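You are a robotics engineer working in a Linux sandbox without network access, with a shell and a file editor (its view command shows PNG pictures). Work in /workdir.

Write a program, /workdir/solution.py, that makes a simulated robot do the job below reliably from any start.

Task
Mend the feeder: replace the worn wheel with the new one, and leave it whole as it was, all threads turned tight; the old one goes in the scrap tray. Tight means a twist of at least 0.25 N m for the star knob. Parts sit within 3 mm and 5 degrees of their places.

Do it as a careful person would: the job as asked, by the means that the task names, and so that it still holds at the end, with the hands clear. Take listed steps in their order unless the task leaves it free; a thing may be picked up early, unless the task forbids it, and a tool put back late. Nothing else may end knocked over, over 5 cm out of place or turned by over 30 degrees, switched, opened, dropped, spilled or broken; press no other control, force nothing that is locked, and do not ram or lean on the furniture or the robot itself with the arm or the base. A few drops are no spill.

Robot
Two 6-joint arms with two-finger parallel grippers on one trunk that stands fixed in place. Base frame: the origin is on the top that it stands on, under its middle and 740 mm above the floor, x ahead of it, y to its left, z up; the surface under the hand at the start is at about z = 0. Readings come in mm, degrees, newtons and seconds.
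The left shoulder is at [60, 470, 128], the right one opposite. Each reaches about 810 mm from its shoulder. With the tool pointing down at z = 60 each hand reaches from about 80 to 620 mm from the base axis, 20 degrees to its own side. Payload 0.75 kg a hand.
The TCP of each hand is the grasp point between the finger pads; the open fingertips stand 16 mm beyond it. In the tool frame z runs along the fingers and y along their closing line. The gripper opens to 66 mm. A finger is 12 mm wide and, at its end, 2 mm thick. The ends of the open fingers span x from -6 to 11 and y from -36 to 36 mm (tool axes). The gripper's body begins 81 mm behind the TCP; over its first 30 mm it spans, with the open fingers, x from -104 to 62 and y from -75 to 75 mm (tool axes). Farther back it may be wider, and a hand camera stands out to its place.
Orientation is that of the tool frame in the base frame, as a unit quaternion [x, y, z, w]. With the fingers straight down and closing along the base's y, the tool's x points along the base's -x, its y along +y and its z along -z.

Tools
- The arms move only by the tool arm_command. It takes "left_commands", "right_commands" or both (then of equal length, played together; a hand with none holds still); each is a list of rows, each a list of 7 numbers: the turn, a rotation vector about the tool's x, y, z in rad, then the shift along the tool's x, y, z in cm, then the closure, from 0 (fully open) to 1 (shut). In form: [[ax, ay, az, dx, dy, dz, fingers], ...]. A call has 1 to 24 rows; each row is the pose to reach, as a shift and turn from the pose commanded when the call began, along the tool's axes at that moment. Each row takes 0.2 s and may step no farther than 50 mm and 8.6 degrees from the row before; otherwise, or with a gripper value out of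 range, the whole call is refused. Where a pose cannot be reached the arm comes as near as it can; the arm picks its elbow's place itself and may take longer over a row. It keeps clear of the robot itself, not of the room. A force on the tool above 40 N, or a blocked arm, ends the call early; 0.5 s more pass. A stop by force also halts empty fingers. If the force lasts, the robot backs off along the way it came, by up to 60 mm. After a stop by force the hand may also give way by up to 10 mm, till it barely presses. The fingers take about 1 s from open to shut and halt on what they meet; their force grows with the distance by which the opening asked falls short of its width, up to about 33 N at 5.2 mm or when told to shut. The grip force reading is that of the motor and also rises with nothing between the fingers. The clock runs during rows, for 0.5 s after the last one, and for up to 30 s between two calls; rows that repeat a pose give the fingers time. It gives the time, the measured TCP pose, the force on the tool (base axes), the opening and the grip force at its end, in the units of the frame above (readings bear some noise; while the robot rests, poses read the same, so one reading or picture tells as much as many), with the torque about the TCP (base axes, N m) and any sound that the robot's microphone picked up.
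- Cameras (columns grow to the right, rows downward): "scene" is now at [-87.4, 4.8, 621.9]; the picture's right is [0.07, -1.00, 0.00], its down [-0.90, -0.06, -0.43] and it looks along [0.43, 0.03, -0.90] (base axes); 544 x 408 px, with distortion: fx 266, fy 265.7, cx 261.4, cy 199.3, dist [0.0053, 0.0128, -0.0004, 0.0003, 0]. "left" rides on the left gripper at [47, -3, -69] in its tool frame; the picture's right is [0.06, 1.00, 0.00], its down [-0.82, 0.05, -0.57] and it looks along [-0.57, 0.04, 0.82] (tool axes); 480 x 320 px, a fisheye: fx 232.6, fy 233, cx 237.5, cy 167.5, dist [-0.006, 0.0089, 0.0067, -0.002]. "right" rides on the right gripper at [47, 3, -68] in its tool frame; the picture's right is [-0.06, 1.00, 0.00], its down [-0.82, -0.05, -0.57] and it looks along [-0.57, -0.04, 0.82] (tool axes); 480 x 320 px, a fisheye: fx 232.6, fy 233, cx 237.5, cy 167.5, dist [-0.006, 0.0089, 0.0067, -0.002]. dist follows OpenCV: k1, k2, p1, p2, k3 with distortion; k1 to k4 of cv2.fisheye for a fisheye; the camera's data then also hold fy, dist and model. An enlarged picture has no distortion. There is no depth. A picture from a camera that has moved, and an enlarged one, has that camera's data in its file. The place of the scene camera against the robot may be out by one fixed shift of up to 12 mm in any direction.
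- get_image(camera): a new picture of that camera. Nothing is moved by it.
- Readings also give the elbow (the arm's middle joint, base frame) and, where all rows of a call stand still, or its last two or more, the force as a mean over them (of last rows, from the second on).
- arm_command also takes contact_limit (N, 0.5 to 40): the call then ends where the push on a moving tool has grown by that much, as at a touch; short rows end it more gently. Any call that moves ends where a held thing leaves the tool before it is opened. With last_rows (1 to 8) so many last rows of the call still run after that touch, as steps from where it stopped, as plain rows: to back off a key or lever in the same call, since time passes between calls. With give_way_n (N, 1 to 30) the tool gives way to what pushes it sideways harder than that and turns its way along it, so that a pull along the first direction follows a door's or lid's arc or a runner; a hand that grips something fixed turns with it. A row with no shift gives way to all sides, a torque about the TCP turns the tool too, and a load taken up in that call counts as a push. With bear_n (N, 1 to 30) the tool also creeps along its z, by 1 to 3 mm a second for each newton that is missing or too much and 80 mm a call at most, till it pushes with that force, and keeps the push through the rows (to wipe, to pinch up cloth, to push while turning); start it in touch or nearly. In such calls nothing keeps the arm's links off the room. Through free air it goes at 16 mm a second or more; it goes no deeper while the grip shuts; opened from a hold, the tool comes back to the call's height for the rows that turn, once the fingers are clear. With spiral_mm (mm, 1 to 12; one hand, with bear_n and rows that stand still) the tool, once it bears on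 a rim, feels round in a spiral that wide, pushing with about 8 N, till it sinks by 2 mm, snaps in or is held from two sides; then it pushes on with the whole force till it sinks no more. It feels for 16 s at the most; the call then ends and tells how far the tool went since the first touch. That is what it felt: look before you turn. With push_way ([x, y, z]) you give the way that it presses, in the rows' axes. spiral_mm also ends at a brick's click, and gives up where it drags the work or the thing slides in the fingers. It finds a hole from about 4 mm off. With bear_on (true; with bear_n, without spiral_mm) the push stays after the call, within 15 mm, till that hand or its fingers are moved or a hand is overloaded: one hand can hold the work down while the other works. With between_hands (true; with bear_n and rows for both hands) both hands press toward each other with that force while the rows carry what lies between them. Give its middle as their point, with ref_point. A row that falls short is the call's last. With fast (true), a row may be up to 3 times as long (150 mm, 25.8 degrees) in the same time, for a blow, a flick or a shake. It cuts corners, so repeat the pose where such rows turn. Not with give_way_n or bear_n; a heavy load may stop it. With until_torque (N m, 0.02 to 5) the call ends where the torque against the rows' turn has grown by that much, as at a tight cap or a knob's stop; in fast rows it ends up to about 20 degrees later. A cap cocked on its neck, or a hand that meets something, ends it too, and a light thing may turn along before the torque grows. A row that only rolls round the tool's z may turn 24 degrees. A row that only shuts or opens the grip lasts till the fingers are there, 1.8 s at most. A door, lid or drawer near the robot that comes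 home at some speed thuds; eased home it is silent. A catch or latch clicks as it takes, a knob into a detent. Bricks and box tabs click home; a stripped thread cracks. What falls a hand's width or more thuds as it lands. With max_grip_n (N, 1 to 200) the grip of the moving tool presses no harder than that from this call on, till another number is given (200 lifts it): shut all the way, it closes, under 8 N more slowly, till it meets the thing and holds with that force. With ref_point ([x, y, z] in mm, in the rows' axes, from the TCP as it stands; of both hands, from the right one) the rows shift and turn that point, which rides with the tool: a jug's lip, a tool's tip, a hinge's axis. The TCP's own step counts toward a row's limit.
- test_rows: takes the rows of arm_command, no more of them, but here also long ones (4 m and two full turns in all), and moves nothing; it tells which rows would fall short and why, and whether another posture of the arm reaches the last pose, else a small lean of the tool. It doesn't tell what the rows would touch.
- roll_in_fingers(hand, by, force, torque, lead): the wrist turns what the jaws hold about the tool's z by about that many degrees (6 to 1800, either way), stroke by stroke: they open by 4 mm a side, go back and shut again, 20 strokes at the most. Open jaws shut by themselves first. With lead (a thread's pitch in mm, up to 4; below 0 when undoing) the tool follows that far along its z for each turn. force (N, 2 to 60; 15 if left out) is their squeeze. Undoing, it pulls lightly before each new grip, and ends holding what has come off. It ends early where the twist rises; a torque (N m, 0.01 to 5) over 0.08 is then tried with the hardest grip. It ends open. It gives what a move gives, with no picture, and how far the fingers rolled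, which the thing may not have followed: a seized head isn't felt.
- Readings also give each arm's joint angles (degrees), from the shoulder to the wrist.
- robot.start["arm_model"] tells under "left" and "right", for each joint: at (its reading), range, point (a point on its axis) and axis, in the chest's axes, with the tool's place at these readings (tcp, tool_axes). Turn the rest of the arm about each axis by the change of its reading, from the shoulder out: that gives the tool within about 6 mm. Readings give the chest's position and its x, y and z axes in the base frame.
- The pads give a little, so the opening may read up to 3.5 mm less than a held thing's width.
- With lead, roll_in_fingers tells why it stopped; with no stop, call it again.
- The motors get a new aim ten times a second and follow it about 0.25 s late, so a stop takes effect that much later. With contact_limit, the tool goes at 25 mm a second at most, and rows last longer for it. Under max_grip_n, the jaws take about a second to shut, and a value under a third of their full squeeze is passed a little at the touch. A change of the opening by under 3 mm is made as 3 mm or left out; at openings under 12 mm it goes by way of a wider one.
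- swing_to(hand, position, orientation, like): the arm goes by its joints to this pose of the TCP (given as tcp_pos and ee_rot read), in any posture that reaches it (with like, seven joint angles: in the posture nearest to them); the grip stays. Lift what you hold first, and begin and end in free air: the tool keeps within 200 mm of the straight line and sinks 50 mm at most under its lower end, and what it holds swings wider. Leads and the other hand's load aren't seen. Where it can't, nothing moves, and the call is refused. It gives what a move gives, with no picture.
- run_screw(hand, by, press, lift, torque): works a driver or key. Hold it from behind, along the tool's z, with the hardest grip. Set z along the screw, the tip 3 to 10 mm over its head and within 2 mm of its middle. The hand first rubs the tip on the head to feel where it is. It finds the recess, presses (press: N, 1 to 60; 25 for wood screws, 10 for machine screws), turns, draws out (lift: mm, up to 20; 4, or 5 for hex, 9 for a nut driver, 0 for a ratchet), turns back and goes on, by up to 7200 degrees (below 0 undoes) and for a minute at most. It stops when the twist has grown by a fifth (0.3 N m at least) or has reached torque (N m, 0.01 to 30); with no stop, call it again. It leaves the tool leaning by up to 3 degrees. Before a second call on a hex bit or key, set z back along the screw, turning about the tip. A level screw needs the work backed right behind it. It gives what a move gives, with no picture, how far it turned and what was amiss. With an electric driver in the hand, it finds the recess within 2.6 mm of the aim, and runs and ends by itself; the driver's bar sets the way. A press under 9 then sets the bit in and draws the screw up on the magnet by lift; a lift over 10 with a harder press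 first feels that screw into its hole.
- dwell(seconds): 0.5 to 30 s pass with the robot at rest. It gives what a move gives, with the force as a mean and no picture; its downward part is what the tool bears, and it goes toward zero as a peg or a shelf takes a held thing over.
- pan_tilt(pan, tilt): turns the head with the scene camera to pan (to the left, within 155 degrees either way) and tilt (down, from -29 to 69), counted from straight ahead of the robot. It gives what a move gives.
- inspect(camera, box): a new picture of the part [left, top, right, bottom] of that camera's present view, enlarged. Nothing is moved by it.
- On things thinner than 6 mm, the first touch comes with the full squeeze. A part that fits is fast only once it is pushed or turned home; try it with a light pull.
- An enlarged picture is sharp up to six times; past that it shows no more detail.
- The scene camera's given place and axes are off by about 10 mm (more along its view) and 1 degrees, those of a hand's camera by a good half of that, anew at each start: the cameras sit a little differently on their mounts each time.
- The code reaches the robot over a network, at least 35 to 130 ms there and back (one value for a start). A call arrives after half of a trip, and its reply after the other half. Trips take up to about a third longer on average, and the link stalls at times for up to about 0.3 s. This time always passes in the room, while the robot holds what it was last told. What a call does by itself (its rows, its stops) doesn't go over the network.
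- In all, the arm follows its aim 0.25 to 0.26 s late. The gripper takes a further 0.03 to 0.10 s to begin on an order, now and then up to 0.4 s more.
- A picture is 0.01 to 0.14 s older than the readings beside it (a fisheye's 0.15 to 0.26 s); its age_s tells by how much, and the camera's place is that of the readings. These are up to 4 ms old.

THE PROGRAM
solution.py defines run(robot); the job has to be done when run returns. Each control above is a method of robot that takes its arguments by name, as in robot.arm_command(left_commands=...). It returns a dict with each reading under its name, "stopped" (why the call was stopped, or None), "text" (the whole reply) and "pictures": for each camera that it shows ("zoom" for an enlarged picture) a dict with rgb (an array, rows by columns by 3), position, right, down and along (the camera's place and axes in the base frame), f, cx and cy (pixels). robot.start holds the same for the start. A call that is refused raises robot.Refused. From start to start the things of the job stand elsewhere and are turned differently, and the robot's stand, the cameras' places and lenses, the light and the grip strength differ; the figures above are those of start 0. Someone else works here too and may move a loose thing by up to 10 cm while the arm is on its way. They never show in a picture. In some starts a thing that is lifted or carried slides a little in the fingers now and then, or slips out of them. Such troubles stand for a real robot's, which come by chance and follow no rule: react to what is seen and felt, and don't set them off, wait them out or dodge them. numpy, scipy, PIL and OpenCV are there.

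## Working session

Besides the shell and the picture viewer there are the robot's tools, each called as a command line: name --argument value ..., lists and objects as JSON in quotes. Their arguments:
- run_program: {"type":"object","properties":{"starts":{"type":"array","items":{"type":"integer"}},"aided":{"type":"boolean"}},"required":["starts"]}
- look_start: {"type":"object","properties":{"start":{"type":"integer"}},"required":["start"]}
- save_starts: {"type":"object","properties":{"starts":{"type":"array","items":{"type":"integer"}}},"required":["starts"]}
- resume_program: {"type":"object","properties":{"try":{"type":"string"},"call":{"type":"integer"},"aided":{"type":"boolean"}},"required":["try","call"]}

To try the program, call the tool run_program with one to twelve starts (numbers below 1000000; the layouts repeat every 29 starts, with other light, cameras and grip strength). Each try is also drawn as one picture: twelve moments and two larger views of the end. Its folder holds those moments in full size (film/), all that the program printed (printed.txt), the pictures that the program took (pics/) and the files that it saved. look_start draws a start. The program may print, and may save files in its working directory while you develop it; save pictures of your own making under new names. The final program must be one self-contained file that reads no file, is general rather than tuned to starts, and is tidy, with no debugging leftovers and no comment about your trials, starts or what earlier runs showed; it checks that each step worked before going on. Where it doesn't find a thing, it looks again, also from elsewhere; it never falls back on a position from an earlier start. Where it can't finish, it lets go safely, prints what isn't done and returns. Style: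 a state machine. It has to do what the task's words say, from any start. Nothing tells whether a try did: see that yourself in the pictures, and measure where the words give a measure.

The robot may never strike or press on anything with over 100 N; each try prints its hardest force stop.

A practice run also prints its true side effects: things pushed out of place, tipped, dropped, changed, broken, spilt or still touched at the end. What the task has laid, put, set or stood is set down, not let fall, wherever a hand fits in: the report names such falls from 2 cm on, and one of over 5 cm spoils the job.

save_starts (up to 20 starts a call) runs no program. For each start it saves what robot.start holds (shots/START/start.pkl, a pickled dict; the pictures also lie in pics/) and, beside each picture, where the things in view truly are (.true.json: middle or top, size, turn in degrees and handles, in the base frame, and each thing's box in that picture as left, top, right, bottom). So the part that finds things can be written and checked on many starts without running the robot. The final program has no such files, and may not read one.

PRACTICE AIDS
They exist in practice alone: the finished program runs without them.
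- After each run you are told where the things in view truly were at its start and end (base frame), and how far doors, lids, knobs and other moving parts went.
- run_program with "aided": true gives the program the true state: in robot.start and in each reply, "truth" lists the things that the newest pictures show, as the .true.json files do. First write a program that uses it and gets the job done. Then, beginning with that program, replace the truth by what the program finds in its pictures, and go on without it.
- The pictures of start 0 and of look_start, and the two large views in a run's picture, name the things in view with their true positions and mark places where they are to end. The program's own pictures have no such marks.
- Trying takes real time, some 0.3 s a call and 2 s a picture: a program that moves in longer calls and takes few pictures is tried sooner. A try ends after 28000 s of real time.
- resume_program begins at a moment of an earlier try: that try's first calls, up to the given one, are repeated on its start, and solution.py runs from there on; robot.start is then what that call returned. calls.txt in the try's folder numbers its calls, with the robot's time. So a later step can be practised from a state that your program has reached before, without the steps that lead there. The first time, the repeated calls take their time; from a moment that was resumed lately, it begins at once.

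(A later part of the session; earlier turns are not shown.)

```bash
cd /workdir; cat src/e_arm.py src/f_bench.py
```

```text
# ---------------------------------------------------------------- an arm

JOINTS = [0, 1, 3, 4, 5, 6]
LEVER = np.array([1, 1, 1, 200, 200, 200])
IN_DEGREES = np.r_[np.ones(3), np.degrees(np.ones(3))]
WRIST_TO_TCP, FULL_STRETCH = 200.0, 600.0
FINE, FAIR = np.array([0.6, 0.6, 1.5, 0.6, 0.6, 0.7]), np.array([1.2, 1.2, 1.5, 1.2, 1.2, 3.0])


def bridged(poses, mm=48.0):
    """The poses after the first, with more in between where a step is too long for one row."""
    rows = []
    for a, b in zip(poses, poses[1:]):
        way = gap(a, b)
        count = int(np.ceil(max(norm(way[:3]) / mm, np.degrees(norm(way[3:])) / 8.3, 1)))
        rows += [nudged(a, way * k / count) for k in range(1, count + 1)]
    return rows


class Chain:
    """The kinematics of an arm."""

    def __init__(self, model, chest):
        self.at = np.radians(model["at"])[JOINTS]
        self.points, self.axes = np.array(model["point"])[JOINTS] + chest, unit(np.array(model["axis"])[JOINTS])
        self.home = pose(np.add(model["tcp"], chest), Rotation.from_matrix(np.transpose(model["tool_axes"])).as_matrix())
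        self.shoulder = self.points[1]

    def forward(self, q):
        """The tool's pose and the Jacobian."""
        T, axes, points = np.eye(4), [], []
        for axis, point, R in zip(self.axes, self.points, rot(self.axes * (q - self.at)[:, None])):
            axes.append(T[:3, :3] @ axis)
            points.append(T[:3, :3] @ point + T[:3, 3])
            T = T @ pose(point - R @ point, R)
        T = T @ self.home
        return T, np.vstack([np.cross(axes, T[:3, 3] - np.array(points)).T, np.transpose(axes)])

    def inverse(self, T, q):
        for _ in range(25):
            reached, jacobian = self.forward(q)
            miss = gap(reached, T) * LEVER
            if norm(miss) < 0.01:
                break
            weighted = jacobian * LEVER[:, None]
            step = np.linalg.solve(weighted.T @ weighted + 4 * np.eye(6), weighted.T @ miss)
            q = q + step * min(1.0, 0.4 / np.abs(step).max())
        return q

    def wrist(self, T):
        """From the shoulder to the wrist."""
        return T[..., :3, 3] - WRIST_TO_TCP * T[..., :3, 2] - self.shoulder

    def roll_of(self, T):
        """The last joint's angle for a tool that points down; at zero its camera's side faces the shoulder."""
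        wrist = self.wrist(T)
        return wrap(np.degrees(np.arctan2(-wrist[..., 1], -wrist[..., 0])) - yaw_of(T))

    def yielding(self, T):
        """How far the joints rest short of their commands: by their sag, and by a dead band against their motion."""
        reach = norm(self.wrist(T)[:2])
        return (np.radians([0, -reach / 410, -0.52, 0, 0, 0]),
                np.radians([0.25, 0.28 + reach / 1050, 0.42, 0.18, 0.22, 0.3]))

    def within_reach(self, T):
        wrist = self.wrist(T)
        return pose(T[:3, 3] - unit(wrist) * max(0.0, norm(wrist) - FULL_STRETCH), T[:3, :3])

    def strain(self, T):
        """A cost for tool poses that stretch, fold or twist the arm."""
        wrist, roll = self.wrist(T), np.abs(self.roll_of(T))
        stretch = norm(wrist, axis=-1)
        return (excess(stretch, 400, 400) + excess(stretch, 565, 28) + excess(stretch, 592, 6)
                + excess(-norm(wrist[..., :2], axis=-1), -220, 90)
                + excess(roll, 0, 500) + excess(roll, 125, 40) + excess(roll, 160, 5))

    def arc(self, start, goal, bow):
        """Poses from start to goal, bowed sideways by so many mm, with the last joint inside its range."""
        way = goal[:3, 3] - start[:3, 3]
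        rolls = self.roll_of(start), self.roll_of(goal)
        leans = [rotvec((inv(downward(0, 0, 0, yaw_of(T))) @ T)[:3, :3]) for T in (start, goal)]
        poses = []
        for t in np.linspace(0, 1, int(max(norm(way) / 25, abs(rolls[1] - rolls[0]) / 7)) + 2):
            position = start[:3, 3] + t * way + 4 * t * (1 - t) * bow * unit(np.cross(UP, way))
            lean, yaw = pose(rotation=rot(leans[0] + t * (leans[1] - leans[0]))), 0.0
            for _ in range(6):
                yaw += wrap(self.roll_of(downward(*position, yaw) @ lean) - rolls[0] - t * (rolls[1] - rolls[0]))
            poses.append(downward(*position, yaw) @ lean)
        return np.array(poses)


class Arm:
    """One arm with its gripper and camera. Poses are true ones: the readings as corrected by pictures."""

    def __init__(self, robot, side):
        self.robot, self.side = robot, side
        self.chain = Chain(robot.start["arm_model"][side], robot.start["chest position"])
        self.lens = Lens(robot, side)
        self.rest = downward(self.chain.shoulder[0] + 180, self.chain.shoulder[1] * 1.02, 230, 180)
        self.closure, self.load, self.held = 0.0, None, SAME
        self.parked = self.calibrated = self.aim_known = False
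        self.drags, self.setbacks = {1: [6.0], -1: [4.0]}, []
        # What separates the true pose from the read one: joint zeros, the base's place, a local rest.
        self.error = np.zeros(16)
        self.doubt = np.diag(np.r_[np.radians([0.8, 0.8, 0.8, 2.5, 2.5, 3.5]), 15, 15, 4, 0.026, np.zeros(6)] ** 2)
        self.read = None
        self.note(robot.start)
        self.aim = self.chain.forward(self.q + self.sag)[0]
        self.mount = inv(self.read) @ camera_pose(robot.start["pictures"][side])

    # -- readings and their correction

    def note(self, reply):
        read = pose(reply[self.side + "_tcp_pos"], Rotation.from_quat(reply[self.side + "_ee_rot"]).as_matrix())
        if self.read is not None:
            self.doubt[10:, 10:] += spread(0.1, 0.03) * (norm(gap(self.read, read) * IN_DEGREES) + 1)
        self.read = read
        self.q = self.chain.inverse(read, np.radians(reply[self.side + "_joint angles"])[JOINTS])
        self.sag, self.band = self.chain.yielding(read)
        self.opening = reply[self.side + "_finger_gap"]
        self.force, self.torque = np.array(reply[self.side + "_force"]), np.array(reply[self.side + "_torque"])

    def error_terms(self, q):
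        T, jacobian = self.chain.forward(q)
        base = np.c_[np.eye(6)[:, :3], np.r_[np.cross(UP, T[:3, 3] - (200, 0, 0)), UP]]
        return np.c_[jacobian, base, np.eye(6)]

    @property
    def tool(self):
        return nudged(self.read, self.error_terms(self.q) @ self.error)

    @property
    def camera(self):
        return self.tool @ self.mount

    def lever_terms(self, T):
        """How the error terms show at a pose, were it to ride with the tool."""
        shift = np.eye(6)
        shift[:3, 3:] = np.cross(T[:3, 3] - self.tool[:3, 3], np.eye(3))
        return shift @ self.error_terms(self.q)

    def doubt_at(self, T):
        """The covariance with which the camera places a thing that stands at T."""
        return self.lever_terms(T) @ self.doubt @ self.lever_terms(T).T

    def correct(self, fit, known, axes=slice(None)):
        """Learn from a thing that the fit shows and that is known to stand at a pose, along these axes."""
        before = self.error
        for _ in range(2):
            seen = self.camera @ fit.T
            H = self.lever_terms(seen)[axes]
            gain = self.doubt @ H.T @ inv(H @ self.doubt @ H.T + turned(fit.cov, inv(self.camera))[axes][:, axes])
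            self.error = before + gain @ (gap(seen, known)[axes] + H @ (self.error - before))
        self.doubt = self.doubt - gain @ H @ self.doubt

    def joints_for(self, T, q):
        """The joint readings near q at which the tool truly stands at T, or as near as it reaches."""
        for _ in range(3):
            q = self.chain.inverse(self.chain.within_reach(nudged(T, -self.error_terms(q) @ self.error)), q)
        return q

    def miss(self, goal):
        """What is left to go (mm and degrees) for the load, or else for the tool."""
        return gap(self.tool @ self.held, goal) * IN_DEGREES

    # -- commands

    def play(self, aims, **options):
        """Command a list of poses, one a row. Returns whether a limit among the options ended it."""
        for first in range(0, len(aims), 20):
            steps = inv(self.aim) @ aims[first:first + 20]
            rows = np.c_[rotvec(steps[:, :3, :3]), steps[:, :3, 3] / 10, np.full(len(steps), self.closure)]
            reply = self.robot.arm_command(**{self.side + "_commands": rows.tolist()}, **options)
            self.note(reply)
            self.aim, self.parked = self.aim @ steps[-1], False
            if reply["stopped"]:
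                self.aim, self.aim_known = self.chain.forward(self.q + self.sag)[0], False
                if options and "torque" in reply["stopped"]:
                    return True
                raise Trouble(reply["stopped"])
        return False

    def regain_aim(self):
        """Make the commanded pose known again after a stop. To be done in free air."""
        if not self.aim_known:
            angles = np.insert(np.degrees(self.q), 2, 0.0)
            self.note(self.robot.swing_to(hand=self.side, position=self.aim[:3, 3].tolist(), like=angles.tolist(),
                                          orientation=Rotation.from_matrix(self.aim[:3, :3]).as_quat().tolist()))
            self.aim_known = True

    @property
    def lag(self):
        return self.chain.inverse(self.aim, self.q) - self.q

    def command(self, joints):
        """Command these sets of joint angles in turn, and wait at the last."""
        aims = bridged([self.aim] + [self.chain.forward(q)[0] for q in joints])
        self.play(aims + aims[-1:])

    # -- motion

    def follow(self, poses):
        """Go through tool poses, one a row, allowing for the joints' sag and friction."""
        joints, aims, lead = [self.q], [], np.clip((self.lag - self.sag) / self.band, -1, 1)
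        for T in poses:
            joints.append(self.joints_for(T, joints[-1]))
            lead = np.clip(lead + (joints[-1] - joints[-2]) / np.radians(0.1), -1, 1)
            sag, band = self.chain.yielding(T)
            aims.append(joints[-1] + sag + 0.7 * band * lead)
        self.command(aims)

    def move(self, goal, mm=10.0):
        """Bring the load, or else the tool, to a pose in a straight line, by rows of at most so many mm."""
        self.follow(bridged([self.tool, goal @ inv(self.held)], mm))

    def creep(self, goal, tolerance):
        """One small step to a pose, by those joints whose part in it matters for the tolerance."""
        need, lag = self.joints_for(goal @ inv(self.held), self.q) - self.q, self.lag
        effect = norm(self.chain.forward(self.q)[1] * (IN_DEGREES / tolerance)[:, None], axis=0)
        need = need * (np.abs(need) * effect > 0.3)
        edge = self.sag + 0.8 * self.band * np.sign(need)
        self.command([self.q + np.where((edge - lag) * need > 0, edge, lag) + 0.8 * need])

    def settle(self, goal, tolerance, tries=8):
        """Close in on a pose, against the joints' friction, till it is within the tolerance."""
        for _ in range(tries):
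            if norm(self.miss(goal) / tolerance) < 1:
                return
            self.creep(goal, tolerance)

    def slide(self, goal, push, mm=3.0):
        """Go up or down to a pose by feel, pushing so many newtons beyond the friction. Returns what is left."""
        way = 1 if self.miss(goal)[2] > 0 else -1
        left, drags = way * self.miss(goal)[2], self.drags[way]
        for _ in range(int(left / mm) * 2 + 12):
            if left < 0.8:
                break
            self.creep(raised(goal, -way * max(0.0, left - mm)), FINE * (2, 2, 1, 1.5, 1.5, 1.5))
            before, left = left, way * self.miss(goal)[2]
            beyond = -way * self.force[2] - np.median(drags[-5:])
            if before - left > mm / 2 and beyond < push + 8:
                drags.append(-way * self.force[2])
            elif beyond > push:
                break
        return left

    def wiggle(self, degrees):
        """Stir with the wrist, keeping the push."""
        centre = self.q + self.lag
        turns = np.linspace(0, 4 * np.pi, 17)
        stir = np.c_[np.zeros((17, 3)), np.cos(turns), np.sin(turns), 2.5 * np.sin(turns * 1.5)] * np.radians(degrees)
        self.command([*(centre + stir), centre])

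    def relax(self):
        """Stop pushing."""
        self.command([self.q + np.clip(self.lag, self.sag - 0.6 * self.band, self.sag + 0.6 * self.band)])

    def roll(self, degrees, step=22.0, **options):
        """Turn about the tool's axis, anticlockwise as seen from above."""
        turns = np.linspace(0, degrees, int(np.ceil(abs(degrees) / step)) + 1)[1:]
        return self.play([self.aim @ flat(yaw=-turn) for turn in turns], **options)

    def grip(self, opening):
        """Set the fingers' opening (0 shuts them) and wait for them."""
        closure = 1 - opening / FULL_OPENING
        if closure != self.closure:
            self.closure = closure
            self.play([self.aim])

    def holds(self, part):
        return self.closure == 1 and abs(self.opening - part.width) < 5

    # -- its shape

    def skin(self):
        """Points on the fingers and under the load, in the tool's frame."""
        points = Fingers(self.opening).skin()
        return np.vstack([points, carry(self.held, self.load.foot)]) if self.load else points

    def blockers(self, thing):
        """What of the hand and its load may hide a thing, in the camera's frame."""
        solids = placed(Fingers(self.opening).hull(), inv(self.mount), 1.0)
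        if self.load not in (None, thing):
            solids += placed(self.load.hull, inv(self.mount) @ self.held, 2.0)
        return solids


# ---------------------------------------------------------------- the bench

def looked_up(image, points):
    """The values of a grid, or of a stack of grids 10 mm apart, at points."""
    cells = np.clip(np.round((points[..., :2] - GRID_CORNER) / CELL), 0, np.subtract(GRID_SHAPE, 1)).astype(int)
    levels = (np.clip((points[..., 2] - 4) // 10, 0, len(image) - 1).astype(int),) if image.ndim == 3 else ()
    return image[(*levels, cells[..., 0], cells[..., 1])]


class Room:
    """The free space over the bench, for judging tool poses."""

    def __init__(self, heights):
        self.free = np.array([depth_in(heights <= z) - depth_in(heights > z) for z in range(0, 280, 10)])

    def clearance(self, poses, points):
        return looked_up(self.free, carry(poses, points)).min(-1)

    def crowding(self, tools, skin):
        """A cost for tool poses that bring the fingers or the hand close to something."""
        return excess(-self.clearance(tools, skin), -14, 9) + excess(-self.clearance(tools, HAND), -45, 30)

    def effort(self, arm, part, tools):
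        """A cost for working on a part from these tool poses. Those like ones that led to trouble cost more."""
        alike = sum((apart(tools, T) < 40) & (np.abs(wrap(yaw_of(tools) - yaw_of(T))) < 35) for T in arm.setbacks)
        return (arm.chain.strain(raised(tools, part.entry + 25)) + excess(180 - tilt_of(tools), 0, 25)
                + self.crowding(tools, Fingers(part.opening).skin()) + 0.6 * alike)


class Bench:
    """Where the things stand, and what room they leave."""

    def __init__(self, arms):
        self.poses, self.seated = {}, {KNOB, PLATE, WORN_WHEEL}
        self.bare, self.clutter = np.zeros(GRID_SHAPE, bool), np.zeros(GRID_SHAPE, np.float32)
        self.robot = np.zeros(GRID_SHAPE, np.float32)
        mast = [(32, z + 70, (-0.45 * z, 0)) for z in range(0, 280, 20)]
        for radius, height, centre in mast + [(60, 200, arm.chain.shoulder[:2]) for arm in arms]:
            paint(self.robot, circle(radius, *centre), height)

    def things(self):
        """The poses of all things whose place is known."""
        seated = {part: self.poses[FEEDER] @ part.seat for part in self.seated} if FEEDER in self.poses else {}
        return {**self.poses, **seated}

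    def forget(self, thing):
        self.poses.pop(thing, None)
        self.seated.discard(thing)

    def place(self, thing, T):
        """Note where a thing was seen. A part that is in its seat rides with the feeder."""
        self.poses[thing] = T
        if isinstance(thing, Part) and FEEDER in self.poses:
            off = inv(self.poses[FEEDER] @ thing.seat) @ T
            if apart(off, SAME) < 5 and tilt_of(off) < 6 and -7 < off[2, 3] < thing.travel + 5:
                self.forget(thing)
                self.seated.add(thing)

    def in_tray(self, T):
        return TRAY in self.poses and np.all(np.abs((inv(self.poses[TRAY]) @ T)[:2, 3]) < (75, 60))

    def floor(self, thing, T):
        return TRAY.floor if isinstance(thing, Part) and self.in_tray(T) else 0.0

    def stands(self, thing, T):
        """Whether a pose, as seen, is an upright one on the table or in the tray."""
        return tilt_of(T) < 10 and abs(T[2, 3] - self.floor(thing, T)) < (15 if isinstance(thing, Part) else 45)

    # -- seeing

    def sight(self, lens, camera, thing, poses, doubt, blockers=(), loose=True):
        """Fit a thing that is expected at one of these poses, with this covariance, to a new enlarged picture.

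        A loose thing may have been turned over or end for end, so its twin poses are tried too.
        """
        expected = inv(camera) @ np.array(poses)
        search = np.clip(2.5 * np.sqrt(doubt.diagonal()[:2].max()), 4.0, 32.0)
        others = {other: inv(camera) @ P for other, P in self.things().items()
                  if other is not thing and apart(P, poses[0]) < 220}

        def hiding(seen):
            near = {**others, **{part: seen @ part.seat for part in self.seated if thing is FEEDER}}
            return [*blockers] + [planes for other, P in near.items() for planes in placed(other.hull, P, 1.5)]

        shot = lens.shoot(carry(expected, thing.bounds).reshape(-1, 3), search)
        seen = best_fit(thing, shot, expected, turned(doubt, camera), hiding(expected[0]), search).T
        fits = [Fit(thing, shot, seen @ twin, seen @ twin, spread(20, 5), hiding(seen), 1.5 if twin is SAME else 3.0)
                for twin in (thing.twins if loose else [SAME])]
        return max(fits, key=lambda fit: fit.share)

    def find(self, view, thing):
        """Look for a thing where it last was, then at the patches of its colour. Returns whether it was found.

        The feeder, once found, also sets the view's camera right.
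        """
        last, eye = self.poses.get(thing), view.camera[:3, 3]
        others = [P for other, P in self.things().items() if other is not thing and isinstance(other, Part)]
        trials = [([last], spread(10, (1, 1, 5)))] if last is not None else []
        trials += [(T @ thing.attitudes, spread((10, 10, 25), np.degrees(7 / thing.radius))) for T in view.patches(thing)]
        for poses, doubt in trials:
            fit = self.sight(view.lens, view.camera, thing, poses, doubt, view.blockers)
            found = view.camera @ fit.T
            if not fit.good or isinstance(thing, Part) and any(norm(gap(found, P)[:3]) < 12 for P in others):
                continue
            if self.stands(thing, found):
                ray = found[:3, 3] - eye
                found = flat(*(eye + ray * (self.floor(thing, found) - eye[2]) / ray[2]), yaw_of(found))
            elif not isinstance(thing, Part) or not -15 < carry(found, thing.bounds)[:, 2].min() < 90:
                continue
            if thing is FEEDER:
                view.camera = found @ inv(fit.T)
                found = self.feeder_way(view, found, last)
            self.place(thing, found)
            return True
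        return False

    def feeder_way(self, view, T, last):
        """The feeder's pose with its ends told apart: as before, or else by the knob."""
        if last is None:
            doubt = spread((3, 3, 4), (1, 1, 40))
            shares = [self.sight(view.lens, view.camera, KNOB, [T @ flat(yaw=turn) @ KNOB.seat], doubt).share
                      for turn in (0, 180)]
            return T @ flat(yaw=180 * np.argmax(shares))
        T = T @ flat(yaw=180 * (abs(wrap(yaw_of(T) - yaw_of(last))) > 90))
        return last if apart(T, last) < 4 and abs(wrap(yaw_of(T) - yaw_of(last))) < 2 else T

    def map_clutter(self, view):
        """Take all that is neither table nor a known thing to rise steeply from its edge."""
        self.bare, known = view.bare(), np.zeros(GRID_SHAPE, np.uint8)
        for thing, T in self.things().items():
            paint(known, view.silhouette(thing, T), 1)
        unknown = (~self.bare & ~cv2.dilate(known, disc(28)).astype(bool)).astype(np.uint8)
        self.clutter = 2.5 * depth_in(cv2.morphologyEx(unknown, cv2.MORPH_OPEN, disc(10)))

    # -- planning

    def heights(self, without=None):
        """How high the known things stand."""
        heights = np.zeros(GRID_SHAPE, np.float32)
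        blocks = [corners for thing, T in self.things().items() if thing is not without
                  for corners in (carry(T, corners_of(block)) for block in thing.blocks)]
        for corners in sorted(blocks, key=lambda corners: corners[:, 2].max()):
            paint(heights, corners, float(np.floor(corners[:, 2].max())))
        return heights

    def room(self, without=None):
        return Room(np.max([self.heights(without), self.clutter, self.robot], 0))

    def route(self, arm, goal):
        """Tool poses that lead to a goal: over the known things, and round the tall ones."""
        start, skin, room = arm.tool, arm.skin(), self.room()
        under = cv2.dilate(self.heights(), disc(28)) + (18 if arm.calibrated else 30)
        routes = []
        for bow in np.array([0, 1, -1, 2, -2]) * min(50.0, apart(start, goal) / 5):
            poses = arm.chain.arc(start, goal, bow)
            points = carry(poses, skin)
            need = (looked_up(under, points) - points[..., 2]).max(1)
            poses[:, 2, 3] += np.maximum(need - apart(poses[:, None], poses), 0).max(1)
            cost = room.crowding(poses, skin) + arm.chain.strain(poses)
            routes.append((cost.max() + cost.mean() + abs(bow) / 300, poses))
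        poses = min(routes, key=lambda route: route[0])[1]
        return bridged([start, poses[0]], 15.0) + list(poses[1:]) + bridged([poses[-1], goal], 10.0)

    def spots(self, radius):
        """Places on the bare table that leave this much room."""
        places = GRID[::4, ::4][depth_in(self.bare & (self.heights() == 0))[::4, ::4] > radius]
        return places[(places[:, 0] > 60) & (places[:, 0] < 450) & (np.abs(places[:, 1]) < 420)]

    def spot_for(self, arm, taker=None):
        """Where the arm had best set its load down: in reach of the taker, or else out of the way."""
        part, room = arm.load, self.room()
        places = self.spots(part.foot[:, 1].max() + 8)
        if not len(places):
            raise Trouble("no free place on the table")
        poses = np.array([flat(*place) for place in places])[:, None] @ [flat(yaw=yaw) for yaw in range(0, 360, 20)]
        rim = np.minimum(looked_up(depth_in(self.bare), carry(poses, part.foot)).min(-1), room.clearance(poses, part.foot))
        cost = (room.effort(arm, part, poses @ inv(arm.held)) + excess(-rim, -60, 50) + excess(-rim, -15, 5)
                + apart(poses, arm.tool) / 800)
        if taker:
            cost += room.effort(taker, part, poses[:, :1] @ part.grasps).min(1)[:, None]
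        else:
            cost += excess(-np.abs(poses[..., 1, 3]), -150, 200)
        return poses[cheapest(cost)]
```

```bash
cd /workdir; cat src/g_job.py
```

```text
# ---------------------------------------------------------------- handling the parts

TIGHT, TIGHTENING = 0.25, 0.45  # N m: what is asked, and what is aimed at
STROKE = KNOB.period
RISE = THREAD_PITCH * STROKE / 360
MOST_STROKES = int(2 * THREAD_LENGTH / RISE)


class Hands:
    """The two arms at work on the bench. One works at a time, while the other is parked."""

    def __init__(self, robot):
        self.arms = [Arm(robot, "right"), Arm(robot, "left")]
        self.bench = Bench(self.arms)

    @property
    def feeder(self):
        return self.bench.poses[FEEDER]

    def travel(self, arm, goal):
        """Take the load, or else the tool, to a pose."""
        if not arm.aim_known:
            arm.move(raised(arm.tool @ arm.held, max(0.0, 135 - arm.tool[2, 3])))
            arm.regain_aim()
        arm.follow(self.bench.route(arm, goal @ inv(arm.held)))

    def park(self, arm):
        if not arm.parked:
            self.travel(arm, arm.rest)
            arm.parked = True

    def ready(self, arm):
        """Clear the way for an arm, and see that its camera's place is known."""
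        for other in self.arms:
            if other is not arm:
                self.park(other)
        if not arm.calibrated:
            self.calibrate(arm)

    # -- looking

    def calibrate(self, arm):
        """Find the camera's place on the hand from the look of the open fingers against the bare table."""
        places = self.bench.spots(20)
        backs = np.array([[downward(*place, 100, yaw) for yaw in range(0, 360, 45)] for place in places])
        tools = backs @ flat(70)
        cost = (arm.chain.strain(tools) + self.bench.room().crowding(tools, arm.skin())
                + excess(-looked_up(depth_in(self.bench.bare), backs[..., :3, 3]), -120, 80))
        arm.grip(FULL_OPENING)
        for _ in range(4):
            best = cheapest(cost)
            self.travel(arm, tools[best])
            fingers, nominal, doubt = Fingers(arm.opening), inv(arm.mount), spread(6, 0.6)
            shot = arm.lens.shoot(carry(nominal, [[0, -48, 0], [0, 48, 0], [9, 0, 16], [-15, 0, -10]]), 12)
            seen = best_fit(fingers, shot, nominal, doubt, [], 14).T
            seen = pose(seen[:3, 3], nominal[:3, :3])
            fit = Fit(fingers, shot, seen, seen, doubt, [], 1.5)
            if fit.good:
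                arm.mount, arm.calibrated = inv(fit.T), True
                return
            cost += apart(backs, backs[best]) < 60
        raise Trouble(f"the {arm.side} camera does not show its fingers clearly")

    def sight(self, arm, thing, T, slacks):
        """Fit a thing near pose T by the hand's camera, searching more widely each time. Returns None if in vain."""
        for slack in slacks:
            doubt = slack if thing is arm.load else slack + arm.doubt_at(T)
            fit = self.bench.sight(arm.lens, arm.camera, thing, T, doubt, arm.blockers(thing), thing in self.bench.poses)
            if fit.good:
                return fit
        return None

    def see_feeder(self, arm):
        """Correct the arm by the look of the feeder."""
        fit = self.sight(arm, FEEDER, self.feeder, [spread(1, 0.5), spread(10, 3)])
        if fit is None:
            raise Trouble("the feeder is not where it was")
        arm.correct(fit, self.feeder)

    def see_seated(self, arm, part, height=0.0):
        """The pose, in the feeder's frame, of a part that is expected so high above its seat; None if not seen."""
        swing = 40 if part is KNOB else 2
        fit = self.sight(arm, part, self.feeder @ raised(part.seat, height),
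                         [spread(1, (1, 1, swing)), spread((4, 4, 10), (3, 3, swing))])
        return fit and inv(self.feeder) @ arm.camera @ fit.T

    def see_loose(self, arm, thing, slack):
        """Place a thing that stands on the bench by the hand's camera, and correct the arm's height and lean by it."""
        T = self.bench.poses[thing]
        fit = self.sight(arm, thing, T, [spread((mm, mm, 1), (1, 1, turn)) for mm, turn in (slack, (14, 30))])
        if fit is None:
            self.bench.forget(thing)
            raise Trouble(f"the {thing.name} is not where it was")
        arm.correct(fit, levelled(arm.camera @ fit.T, T[2, 3]), [2, 3, 4])
        self.bench.poses[thing] = levelled(arm.camera @ fit.T, T[2, 3])

    def see_load(self, arm, needed=True):
        """Check that the load is still held, and measure how it sits in the fingers."""
        if not arm.holds(arm.load):
            raise Trouble(f"the {arm.load.name} has left the fingers")
        swing = 20 if arm.load is KNOB else 6
        fit = self.sight(arm, arm.load, arm.tool @ arm.held, [spread(2, (3, 3, swing)), spread(6, (10, 10, 30))])
        if fit:
            arm.held = arm.mount @ fit.T
        elif needed:
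            raise Trouble(f"the camera does not show how the {arm.load.name} sits in the fingers")

    # -- taking

    def efforts(self, arm, part, poses):
        """The cost of each of the part's grasps, at the best of these poses."""
        return self.bench.room(part).effort(arm, part, np.array(poses)[:, None] @ part.grasps).min(0)

    def fetch(self, part, onward):
        """Take a part up with the arm that suits what comes next, which onward gives as a cost for each arm.

        Where no grasp suits both ends, the part is first passed on by way of the table.
        """
        onward = np.array([cost + np.zeros(len(part.grasps)) for cost in onward])
        for relays in range(3):
            here = np.array([self.efforts(arm, part, [self.bench.things()[part]]) for arm in self.arms])
            if relays == 2 or (here + onward).min() < here.min() + onward.min() + 1.5:
                break
            giver, taker = self.arms[cheapest(here)[0]], self.arms[cheapest(onward)[0]]
            self.pick(giver, part, 0.0)
            self.set_down(giver, self.bench.spot_for(giver, taker))
        index = cheapest(here + onward)[0]
        self.pick(self.arms[index], part, onward[index])
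        return self.arms[index]

    def pick(self, arm, part, onward):
        """Look at a part from above, then from close by, grip it and lift it clear."""
        self.ready(arm)
        arm.grip(part.opening)
        turning = 0.0
        for height, slack in ((70, (8, 8)), (34, (2, 3))):
            T = self.bench.things()[part]
            choice = part.grasps[np.argmin(self.efforts(arm, part, [T]) + onward + turning)]
            self.travel(arm, raised(T @ choice, height))
            if part in self.bench.seated:
                self.see_feeder(arm)
            else:
                self.see_loose(arm, part, slack)
            turning = excess(np.abs(wrap(yaw_of(self.bench.things()[part] @ part.grasps) - yaw_of(arm.tool))), 0, 60)
        goal = self.bench.things()[part] @ choice
        if norm(gap(arm.chain.within_reach(goal), goal)) > 10:
            raise Trouble(f"the {part.name} is out of reach")
        arm.move(raised(goal, 26))
        arm.settle(raised(goal, 26), FAIR * (1, 1, 3, 1, 1, 0.5))
        if arm.slide(goal, push=8, mm=6.0) > 2.5:
            raise Trouble(f"the fingers met something beside the {part.name}")
        arm.settle(goal, FAIR, tries=4)
        arm.grip(0)
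        if not arm.holds(part):
            raise Trouble(f"the fingers missed the {part.name}")
        if not self.lift(arm, part.entry + 8 if part in self.bench.seated else 12):
            raise Trouble(f"the {part.name} does not come up")
        self.take_over(arm, part, inv(choice))

    def lift(self, arm, height):
        """Draw the hand straight up, stirring where its part sticks. Returns whether it came up."""
        goal = raised(arm.tool @ arm.held, height)
        for stir in (0.5, 1.0, 1.5):
            if arm.slide(goal, push=16, mm=4.0) < 6:
                return True
            arm.wiggle(stir)
        arm.relax()
        return False

    def take_over(self, arm, part, held):
        self.bench.forget(part)
        arm.load, arm.held = part, held
        self.see_load(arm, needed=False)

    # -- putting

    def let_go(self, arm, opening):
        arm.relax()
        arm.load, arm.held = None, SAME
        arm.grip(opening)

    def set_down(self, arm, target):
        """Stand the load on the table or in the tray, by feel."""
        part = arm.load
        self.travel(arm, raised(target, 22))
        self.see_load(arm, needed=False)
        arm.move(raised(target, 18))
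        arm.slide(raised(target, -15), push=5)
        T = arm.tool @ arm.held
        if abs(T[2, 3] - target[2, 3]) > 10:
            arm.move(raised(T, 20))
            raise Trouble(f"the {part.name} found no ground where it was to stand")
        self.let_go(arm, min(part.opening, part.width + 11))
        self.bench.poses[part] = levelled(T, target[2, 3])
        arm.move(raised(arm.tool, 45))
        self.see_loose(arm, part, (4, 5))

    def put_on(self, arm, goal, entry, leeway):
        """Line the load up by sight and lower it over the pins, to within the leeway of a pose on the feeder."""
        part, hover = arm.load, raised(goal, entry + 4)
        above = raised(goal, entry + 16)
        self.travel(arm, flat(*(above @ inv(arm.held))[:2, 0] * -30) @ above)
        self.see_feeder(arm)
        for _ in range(4):
            self.see_load(arm)
            arm.move(raised(hover, 4))
            self.see_feeder(arm)
            self.see_load(arm)
            arm.settle(hover, FINE)
            for stir in (0.6, 1.0, 1.5, 0.0):
                if arm.slide(raised(goal, -5), push=9) - 5 < leeway:
                    return
                if stir:
                    arm.wiggle(stir)
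            arm.relax()
            if not self.lift(arm, arm.miss(raised(hover, 6))[2]):
                break
        raise Trouble(f"the {part.name} does not go home")

    def fit(self, part):
        """Bring a wheel or the plate to its seat and see that it lies there."""
        seats = np.array([self.feeder @ part.seat @ flat(yaw=yaw) for yaw in range(0, 360, part.period)])
        arm = self.fetch(part, [self.efforts(arm, part, seats) for arm in self.arms])
        seat = seats[np.argmin(self.bench.room().effort(arm, part, seats @ inv(arm.held)))]
        self.put_on(arm, seat, part.entry, 2.0)
        self.let_go(arm, part.opening)
        self.bench.seated.add(part)
        arm.move(raised(arm.tool, 45))
        self.check_seat(arm, part)

    def check_seat(self, arm, part):
        self.see_feeder(arm)
        seen = self.see_seated(arm, part)
        if seen is None or norm(gap(seen, part.seat)[:3]) > 2.5 or tilt_of(seen) > 4:
            raise Trouble(f"the {part.name} does not lie in its seat")

    # -- the knob

    def knob_sector(self, arm):
        """The cost and the lowest yaw of the sector in which an arm best makes its strokes on the knob."""
        yaws = np.arange(0, 360, 12)
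        cost = self.bench.room(KNOB).effort(arm, KNOB, np.array([self.over_knob(yaw, 0) for yaw in yaws]))
        worst = np.max([np.roll(cost, -k) for k in range(-2, STROKE // 12 + 1)], 0)
        return worst.min(), yaws[np.argmin(worst)]

    def over_knob(self, yaw, height):
        """The tool's pose for gripping the knob when that stands so high above its seat."""
        return downward(*(self.feeder @ raised(KNOB.seat, height) @ KNOB.grasps[0])[:3, 3], yaw)

    def reach_knob(self, arm, yaw):
        """Bring the open fingers round the knob. Returns its height above its seat."""
        self.ready(arm)
        arm.grip(KNOB.opening)
        for height in (70, 36):
            self.travel(arm, self.over_knob(yaw, height))
            self.see_feeder(arm)
        height = self.knob_height(arm, THREAD_LENGTH / 2)
        goal = self.over_knob(yaw, height)
        arm.settle(raised(goal, 24), FAIR * (1, 1, 3, 1, 1, 1))
        if arm.slide(goal, push=8, mm=6.0) > 2.5:
            raise Trouble("the fingers met something beside the star knob")
        self.see_feeder(arm)
        return height

    def knob_height(self, arm, expected):
        seen = self.see_seated(arm, KNOB, expected)
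        if seen is None or apart(seen, KNOB.seat) > 4:
            raise Trouble("the star knob is not on its stud")
        return seen[2, 3] - KNOB.seat[2, 3]

    def grip_knob(self, arm, yaw, height):
        """Turn the open fingers to a yaw, centre them on the knob and shut them. Returns the knob's height."""
        arm.grip(KNOB.opening)
        turn = arm.chain.roll_of(arm.tool) - arm.chain.roll_of(self.over_knob(yaw, height))
        if abs(turn) > 3:
            arm.roll(turn)
        height = self.knob_height(arm, height)
        if norm(arm.miss(self.over_knob(yaw, height)) / FAIR) > 1.3:
            arm.settle(self.over_knob(yaw, height), FAIR, tries=4)
        arm.grip(0)
        if not arm.holds(KNOB):
            raise Trouble("the fingers missed the star knob")
        return height

    def pull_tight(self, arm, running):
        """Turn the gripped knob on by small steps till its twist, beyond the running one, is reached. Returns it."""
        twists = [0.0, 0.0, 0.0]
        while len(twists) < 35 and np.median(twists[-3:]) < TIGHTENING:
            arm.play([arm.aim @ flat(yaw=1.5)] * 3)
            twists.append(arm.torque[2] - running)
        return np.median(twists[-3:])


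# ---------------------------------------------------------------- the job

TRIES_A_STATE = 5


class State(Enum):
    CLEAR_VIEW = "clear the view"
    SURVEY = "survey the bench"
    SEARCH = "search with the hand cameras"
    UNDO_KNOB = "take the star knob off"
    LIFT_PLATE = "take the bridge plate off"
    SCRAP_WHEEL = "put the worn wheel in the scrap tray"
    FIT_WHEEL = "fit the new wheel"
    FIT_PLATE = "put the bridge plate back"
    START_KNOB = "put the star knob back"
    TIGHTEN_KNOB = "tighten the star knob"
    RECOVER = "free the hands"
    DONE = "done"
    GIVE_UP = "give up"


# The things whose place a step has to know, besides the feeder's.
NEEDS = {State.UNDO_KNOB: [TRAY, NEW_WHEEL], State.SCRAP_WHEEL: [TRAY, WORN_WHEEL], State.FIT_WHEEL: [NEW_WHEEL],
         State.FIT_PLATE: [PLATE], State.START_KNOB: [KNOB]}


class Job:
    """The state machine. Each state is a method of its name that returns the next state."""

    def __init__(self, robot):
        self.robot, self.scene = robot, Lens(robot, "scene")
        self.hands = Hands(robot)
        self.arms, self.bench = self.hands.arms, self.hands.bench
        self.outlook, self.tight = None, False

    def run(self):
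        state, failures = State.CLEAR_VIEW, Counter()
        while state not in (State.DONE, State.GIVE_UP):
            try:
                state = getattr(self, state.name.lower())()
            except (Trouble, self.robot.Refused) as trouble:
                print(f"Could not {state.value}: {trouble}.")
                failures[state] += 1
                state = State.RECOVER if failures[state] < TRIES_A_STATE else State.GIVE_UP
        if state is State.DONE:
            print("The feeder is mended.")
        else:
            self.give_up()

    def steps_left(self):
        """What remains to be done, in order, by where the parts are."""
        seated, worn = self.bench.seated, self.bench.poses.get(WORN_WHEEL)
        mended = NEW_WHEEL in seated
        due = {State.UNDO_KNOB: KNOB in seated and not mended,
               State.LIFT_PLATE: PLATE in seated and not mended,
               State.SCRAP_WHEEL: worn is None or not self.bench.in_tray(worn),
               State.FIT_WHEEL: not mended,
               State.FIT_PLATE: not (mended and PLATE in seated),
               State.START_KNOB: not (mended and KNOB in seated),
               State.TIGHTEN_KNOB: not self.tight}
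        return [step for step in due if due[step]]

    def missing(self):
        """The things that the next step needs and whose place is not known."""
        needs = [FEEDER] + NEEDS.get((self.steps_left() + [None])[0], [])
        return [thing for thing in needs if thing not in self.bench.things()]

    # -- finding the things

    def clear_view(self):
        self.robot.pan_tilt(pan=0, tilt=62)
        for arm in self.arms:
            arm.move(flat(-40, 0, max(0.0, 290 - arm.tool[2, 3])) @ arm.tool, 25.0)
            self.hands.park(arm)
        return State.SURVEY

    def survey(self):
        for arm in self.arms:
            self.hands.park(arm)
        view = View(self.scene, self.outlook)
        for thing in (FEEDER, TRAY, NEW_WHEEL, WORN_WHEEL, PLATE, KNOB):
            if thing not in self.bench.seated:
                self.bench.find(view, thing)
        self.bench.map_clutter(view)
        self.outlook = view.camera
        return State.SEARCH if self.missing() else (self.steps_left() + [State.DONE])[0]

    def search(self):
        """Pass the hands over the bench, looking from both sides."""
        for arm in self.arms:
            self.hands.ready(arm)
            side = np.sign(arm.chain.shoulder[1])
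            for x, y, yaw in ((170, 300, 180), (300, 300, 90), (280, 110, 45), (170, 90, 135), (280, 90, 0), (280, 200, -20)):
                self.hands.travel(arm, downward(x, side * y, 190, side * yaw))
                view = View(arm.lens, arm.camera, arm.blockers(None))
                if all([self.bench.find(view, thing) for thing in self.missing()]):
                    return self.steps_left()[0]
        raise Trouble("cannot find the " + " and the ".join(thing.name for thing in self.missing()))

    # -- taking the feeder apart

    def undo_knob(self):
        hands = self.hands
        arm = min(self.arms, key=hands.knob_sector)
        yaw = hands.knob_sector(arm)[1]
        height, near_end = hands.reach_knob(arm, yaw), 0
        for _ in range(MOST_STROKES):
            height = hands.grip_knob(arm, yaw, height)
            arm.roll(STROKE)
            near_end += height > THREAD_LENGTH - 5 * RISE
            if near_end > 5:
                if arm.slide(raised(arm.tool, KNOB.entry - height + 10), push=min(near_end - 1, 12), mm=2.5) < 5:
                    hands.take_over(arm, KNOB, inv(KNOB.grasps[0]))
                    hands.set_down(arm, self.bench.spot_for(arm))
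                    return State.SURVEY
                arm.relax()
        raise Trouble("it does not come off its thread")

    def lift_plate(self):
        arm = self.hands.fetch(PLATE, [0, 0])
        self.hands.set_down(arm, self.bench.spot_for(arm))
        return State.SURVEY

    def scrap_wheel(self):
        hands, bench = self.hands, self.bench
        inside = np.array([flat(x, y, TRAY.floor, yaw) for x in (-20, 0, 20) for y in (-10, 0, 10)
                           for yaw in range(0, 360, 15)])
        arm = hands.fetch(WORN_WHEEL, [hands.efforts(arm, WORN_WHEEL, bench.poses[TRAY] @ inside) for arm in self.arms])
        cost = bench.room().effort(arm, WORN_WHEEL, bench.poses[TRAY] @ inside @ inv(arm.held))
        place = inside[np.argmin(cost + apart(inside, SAME) / 100)]
        hands.travel(arm, raised(bench.poses[TRAY] @ place, 80))
        hands.see_loose(arm, TRAY, (8, 3))
        hands.set_down(arm, bench.poses[TRAY] @ place)
        return State.SURVEY

    # -- putting it together

    def fit_wheel(self):
        self.hands.fit(NEW_WHEEL)
        return State.SURVEY

    def fit_plate(self):
        self.hands.fit(PLATE)
        return State.SURVEY

    def start_knob(self):
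        hands = self.hands
        arm = hands.fetch(KNOB, [hands.knob_sector(arm)[0] for arm in self.arms])
        turned_to = yaw_of(hands.over_knob(hands.knob_sector(arm)[1] + STROKE, 0) @ arm.held)
        start = flat(*(hands.feeder @ raised(KNOB.seat, THREAD_LENGTH))[:3, 3], turned_to)
        hands.put_on(arm, start, KNOB.entry - THREAD_LENGTH, 2.5)
        self.bench.seated.add(KNOB)
        arm.load, arm.held = None, SAME
        arm.roll(-STROKE, 8, until_torque=0.3)
        hands.let_go(arm, KNOB.opening)
        arm.move(raised(arm.tool, 30))
        return State.TIGHTEN_KNOB

    def tighten_knob(self):
        hands = self.hands
        arm = min(self.arms, key=hands.knob_sector)
        yaw = hands.knob_sector(arm)[1] + STROKE
        height, running = hands.reach_knob(arm, yaw), []
        for _ in range(MOST_STROKES):
            height = hands.grip_knob(arm, yaw, height)
            if not arm.roll(-STROKE, 8, until_torque=0.3):
                running.append(arm.torque[2])
            elif height < 2.0:
                twist = hands.pull_tight(arm, np.median(running[-7:] or [0.2]))
                arm.grip(KNOB.opening)
                arm.move(raised(arm.tool, 30))
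                hands.travel(arm, hands.over_knob(yaw - STROKE / 2, 40))
                hands.check_seat(arm, KNOB)
                if twist < (TIGHT + TIGHTENING) / 2:
                    raise Trouble(f"its twist is only {twist:.2f} N m")
                print(f"The star knob is tight, with {twist:.2f} N m.")
                self.tight = True
                return State.SURVEY
        raise Trouble("it does not run down its thread")

    # -- after trouble

    def recover(self):
        """Set down what is still held, and draw the fingers off what they were at."""
        for arm in self.arms:
            if arm.parked:
                continue
            arm.setbacks.append(arm.tool)
            if arm.load and arm.holds(arm.load):
                self.hands.set_down(arm, self.bench.spot_for(arm))
            else:
                self.hands.let_go(arm, min(arm.opening + 12, FULL_OPENING))
                arm.move(raised(arm.tool, 30))
        return State.SURVEY

    def give_up(self):
        """Lower any load till it rests, let go, move away and tell what is left."""
        for arm in self.arms:
            try:
                if arm.load and arm.holds(arm.load):
                    arm.slide(levelled(arm.tool @ arm.held, -15), push=5)
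                if not arm.parked:
                    self.hands.let_go(arm, min(arm.opening + 12, FULL_OPENING))
                    self.hands.park(arm)
            except (Trouble, self.robot.Refused) as trouble:
                print(f"Could not free the {arm.side} hand: {trouble}.")
        print("Not done: " + "; ".join(step.value for step in self.steps_left()) + ".")


def run(robot):
    Job(robot).run()
```

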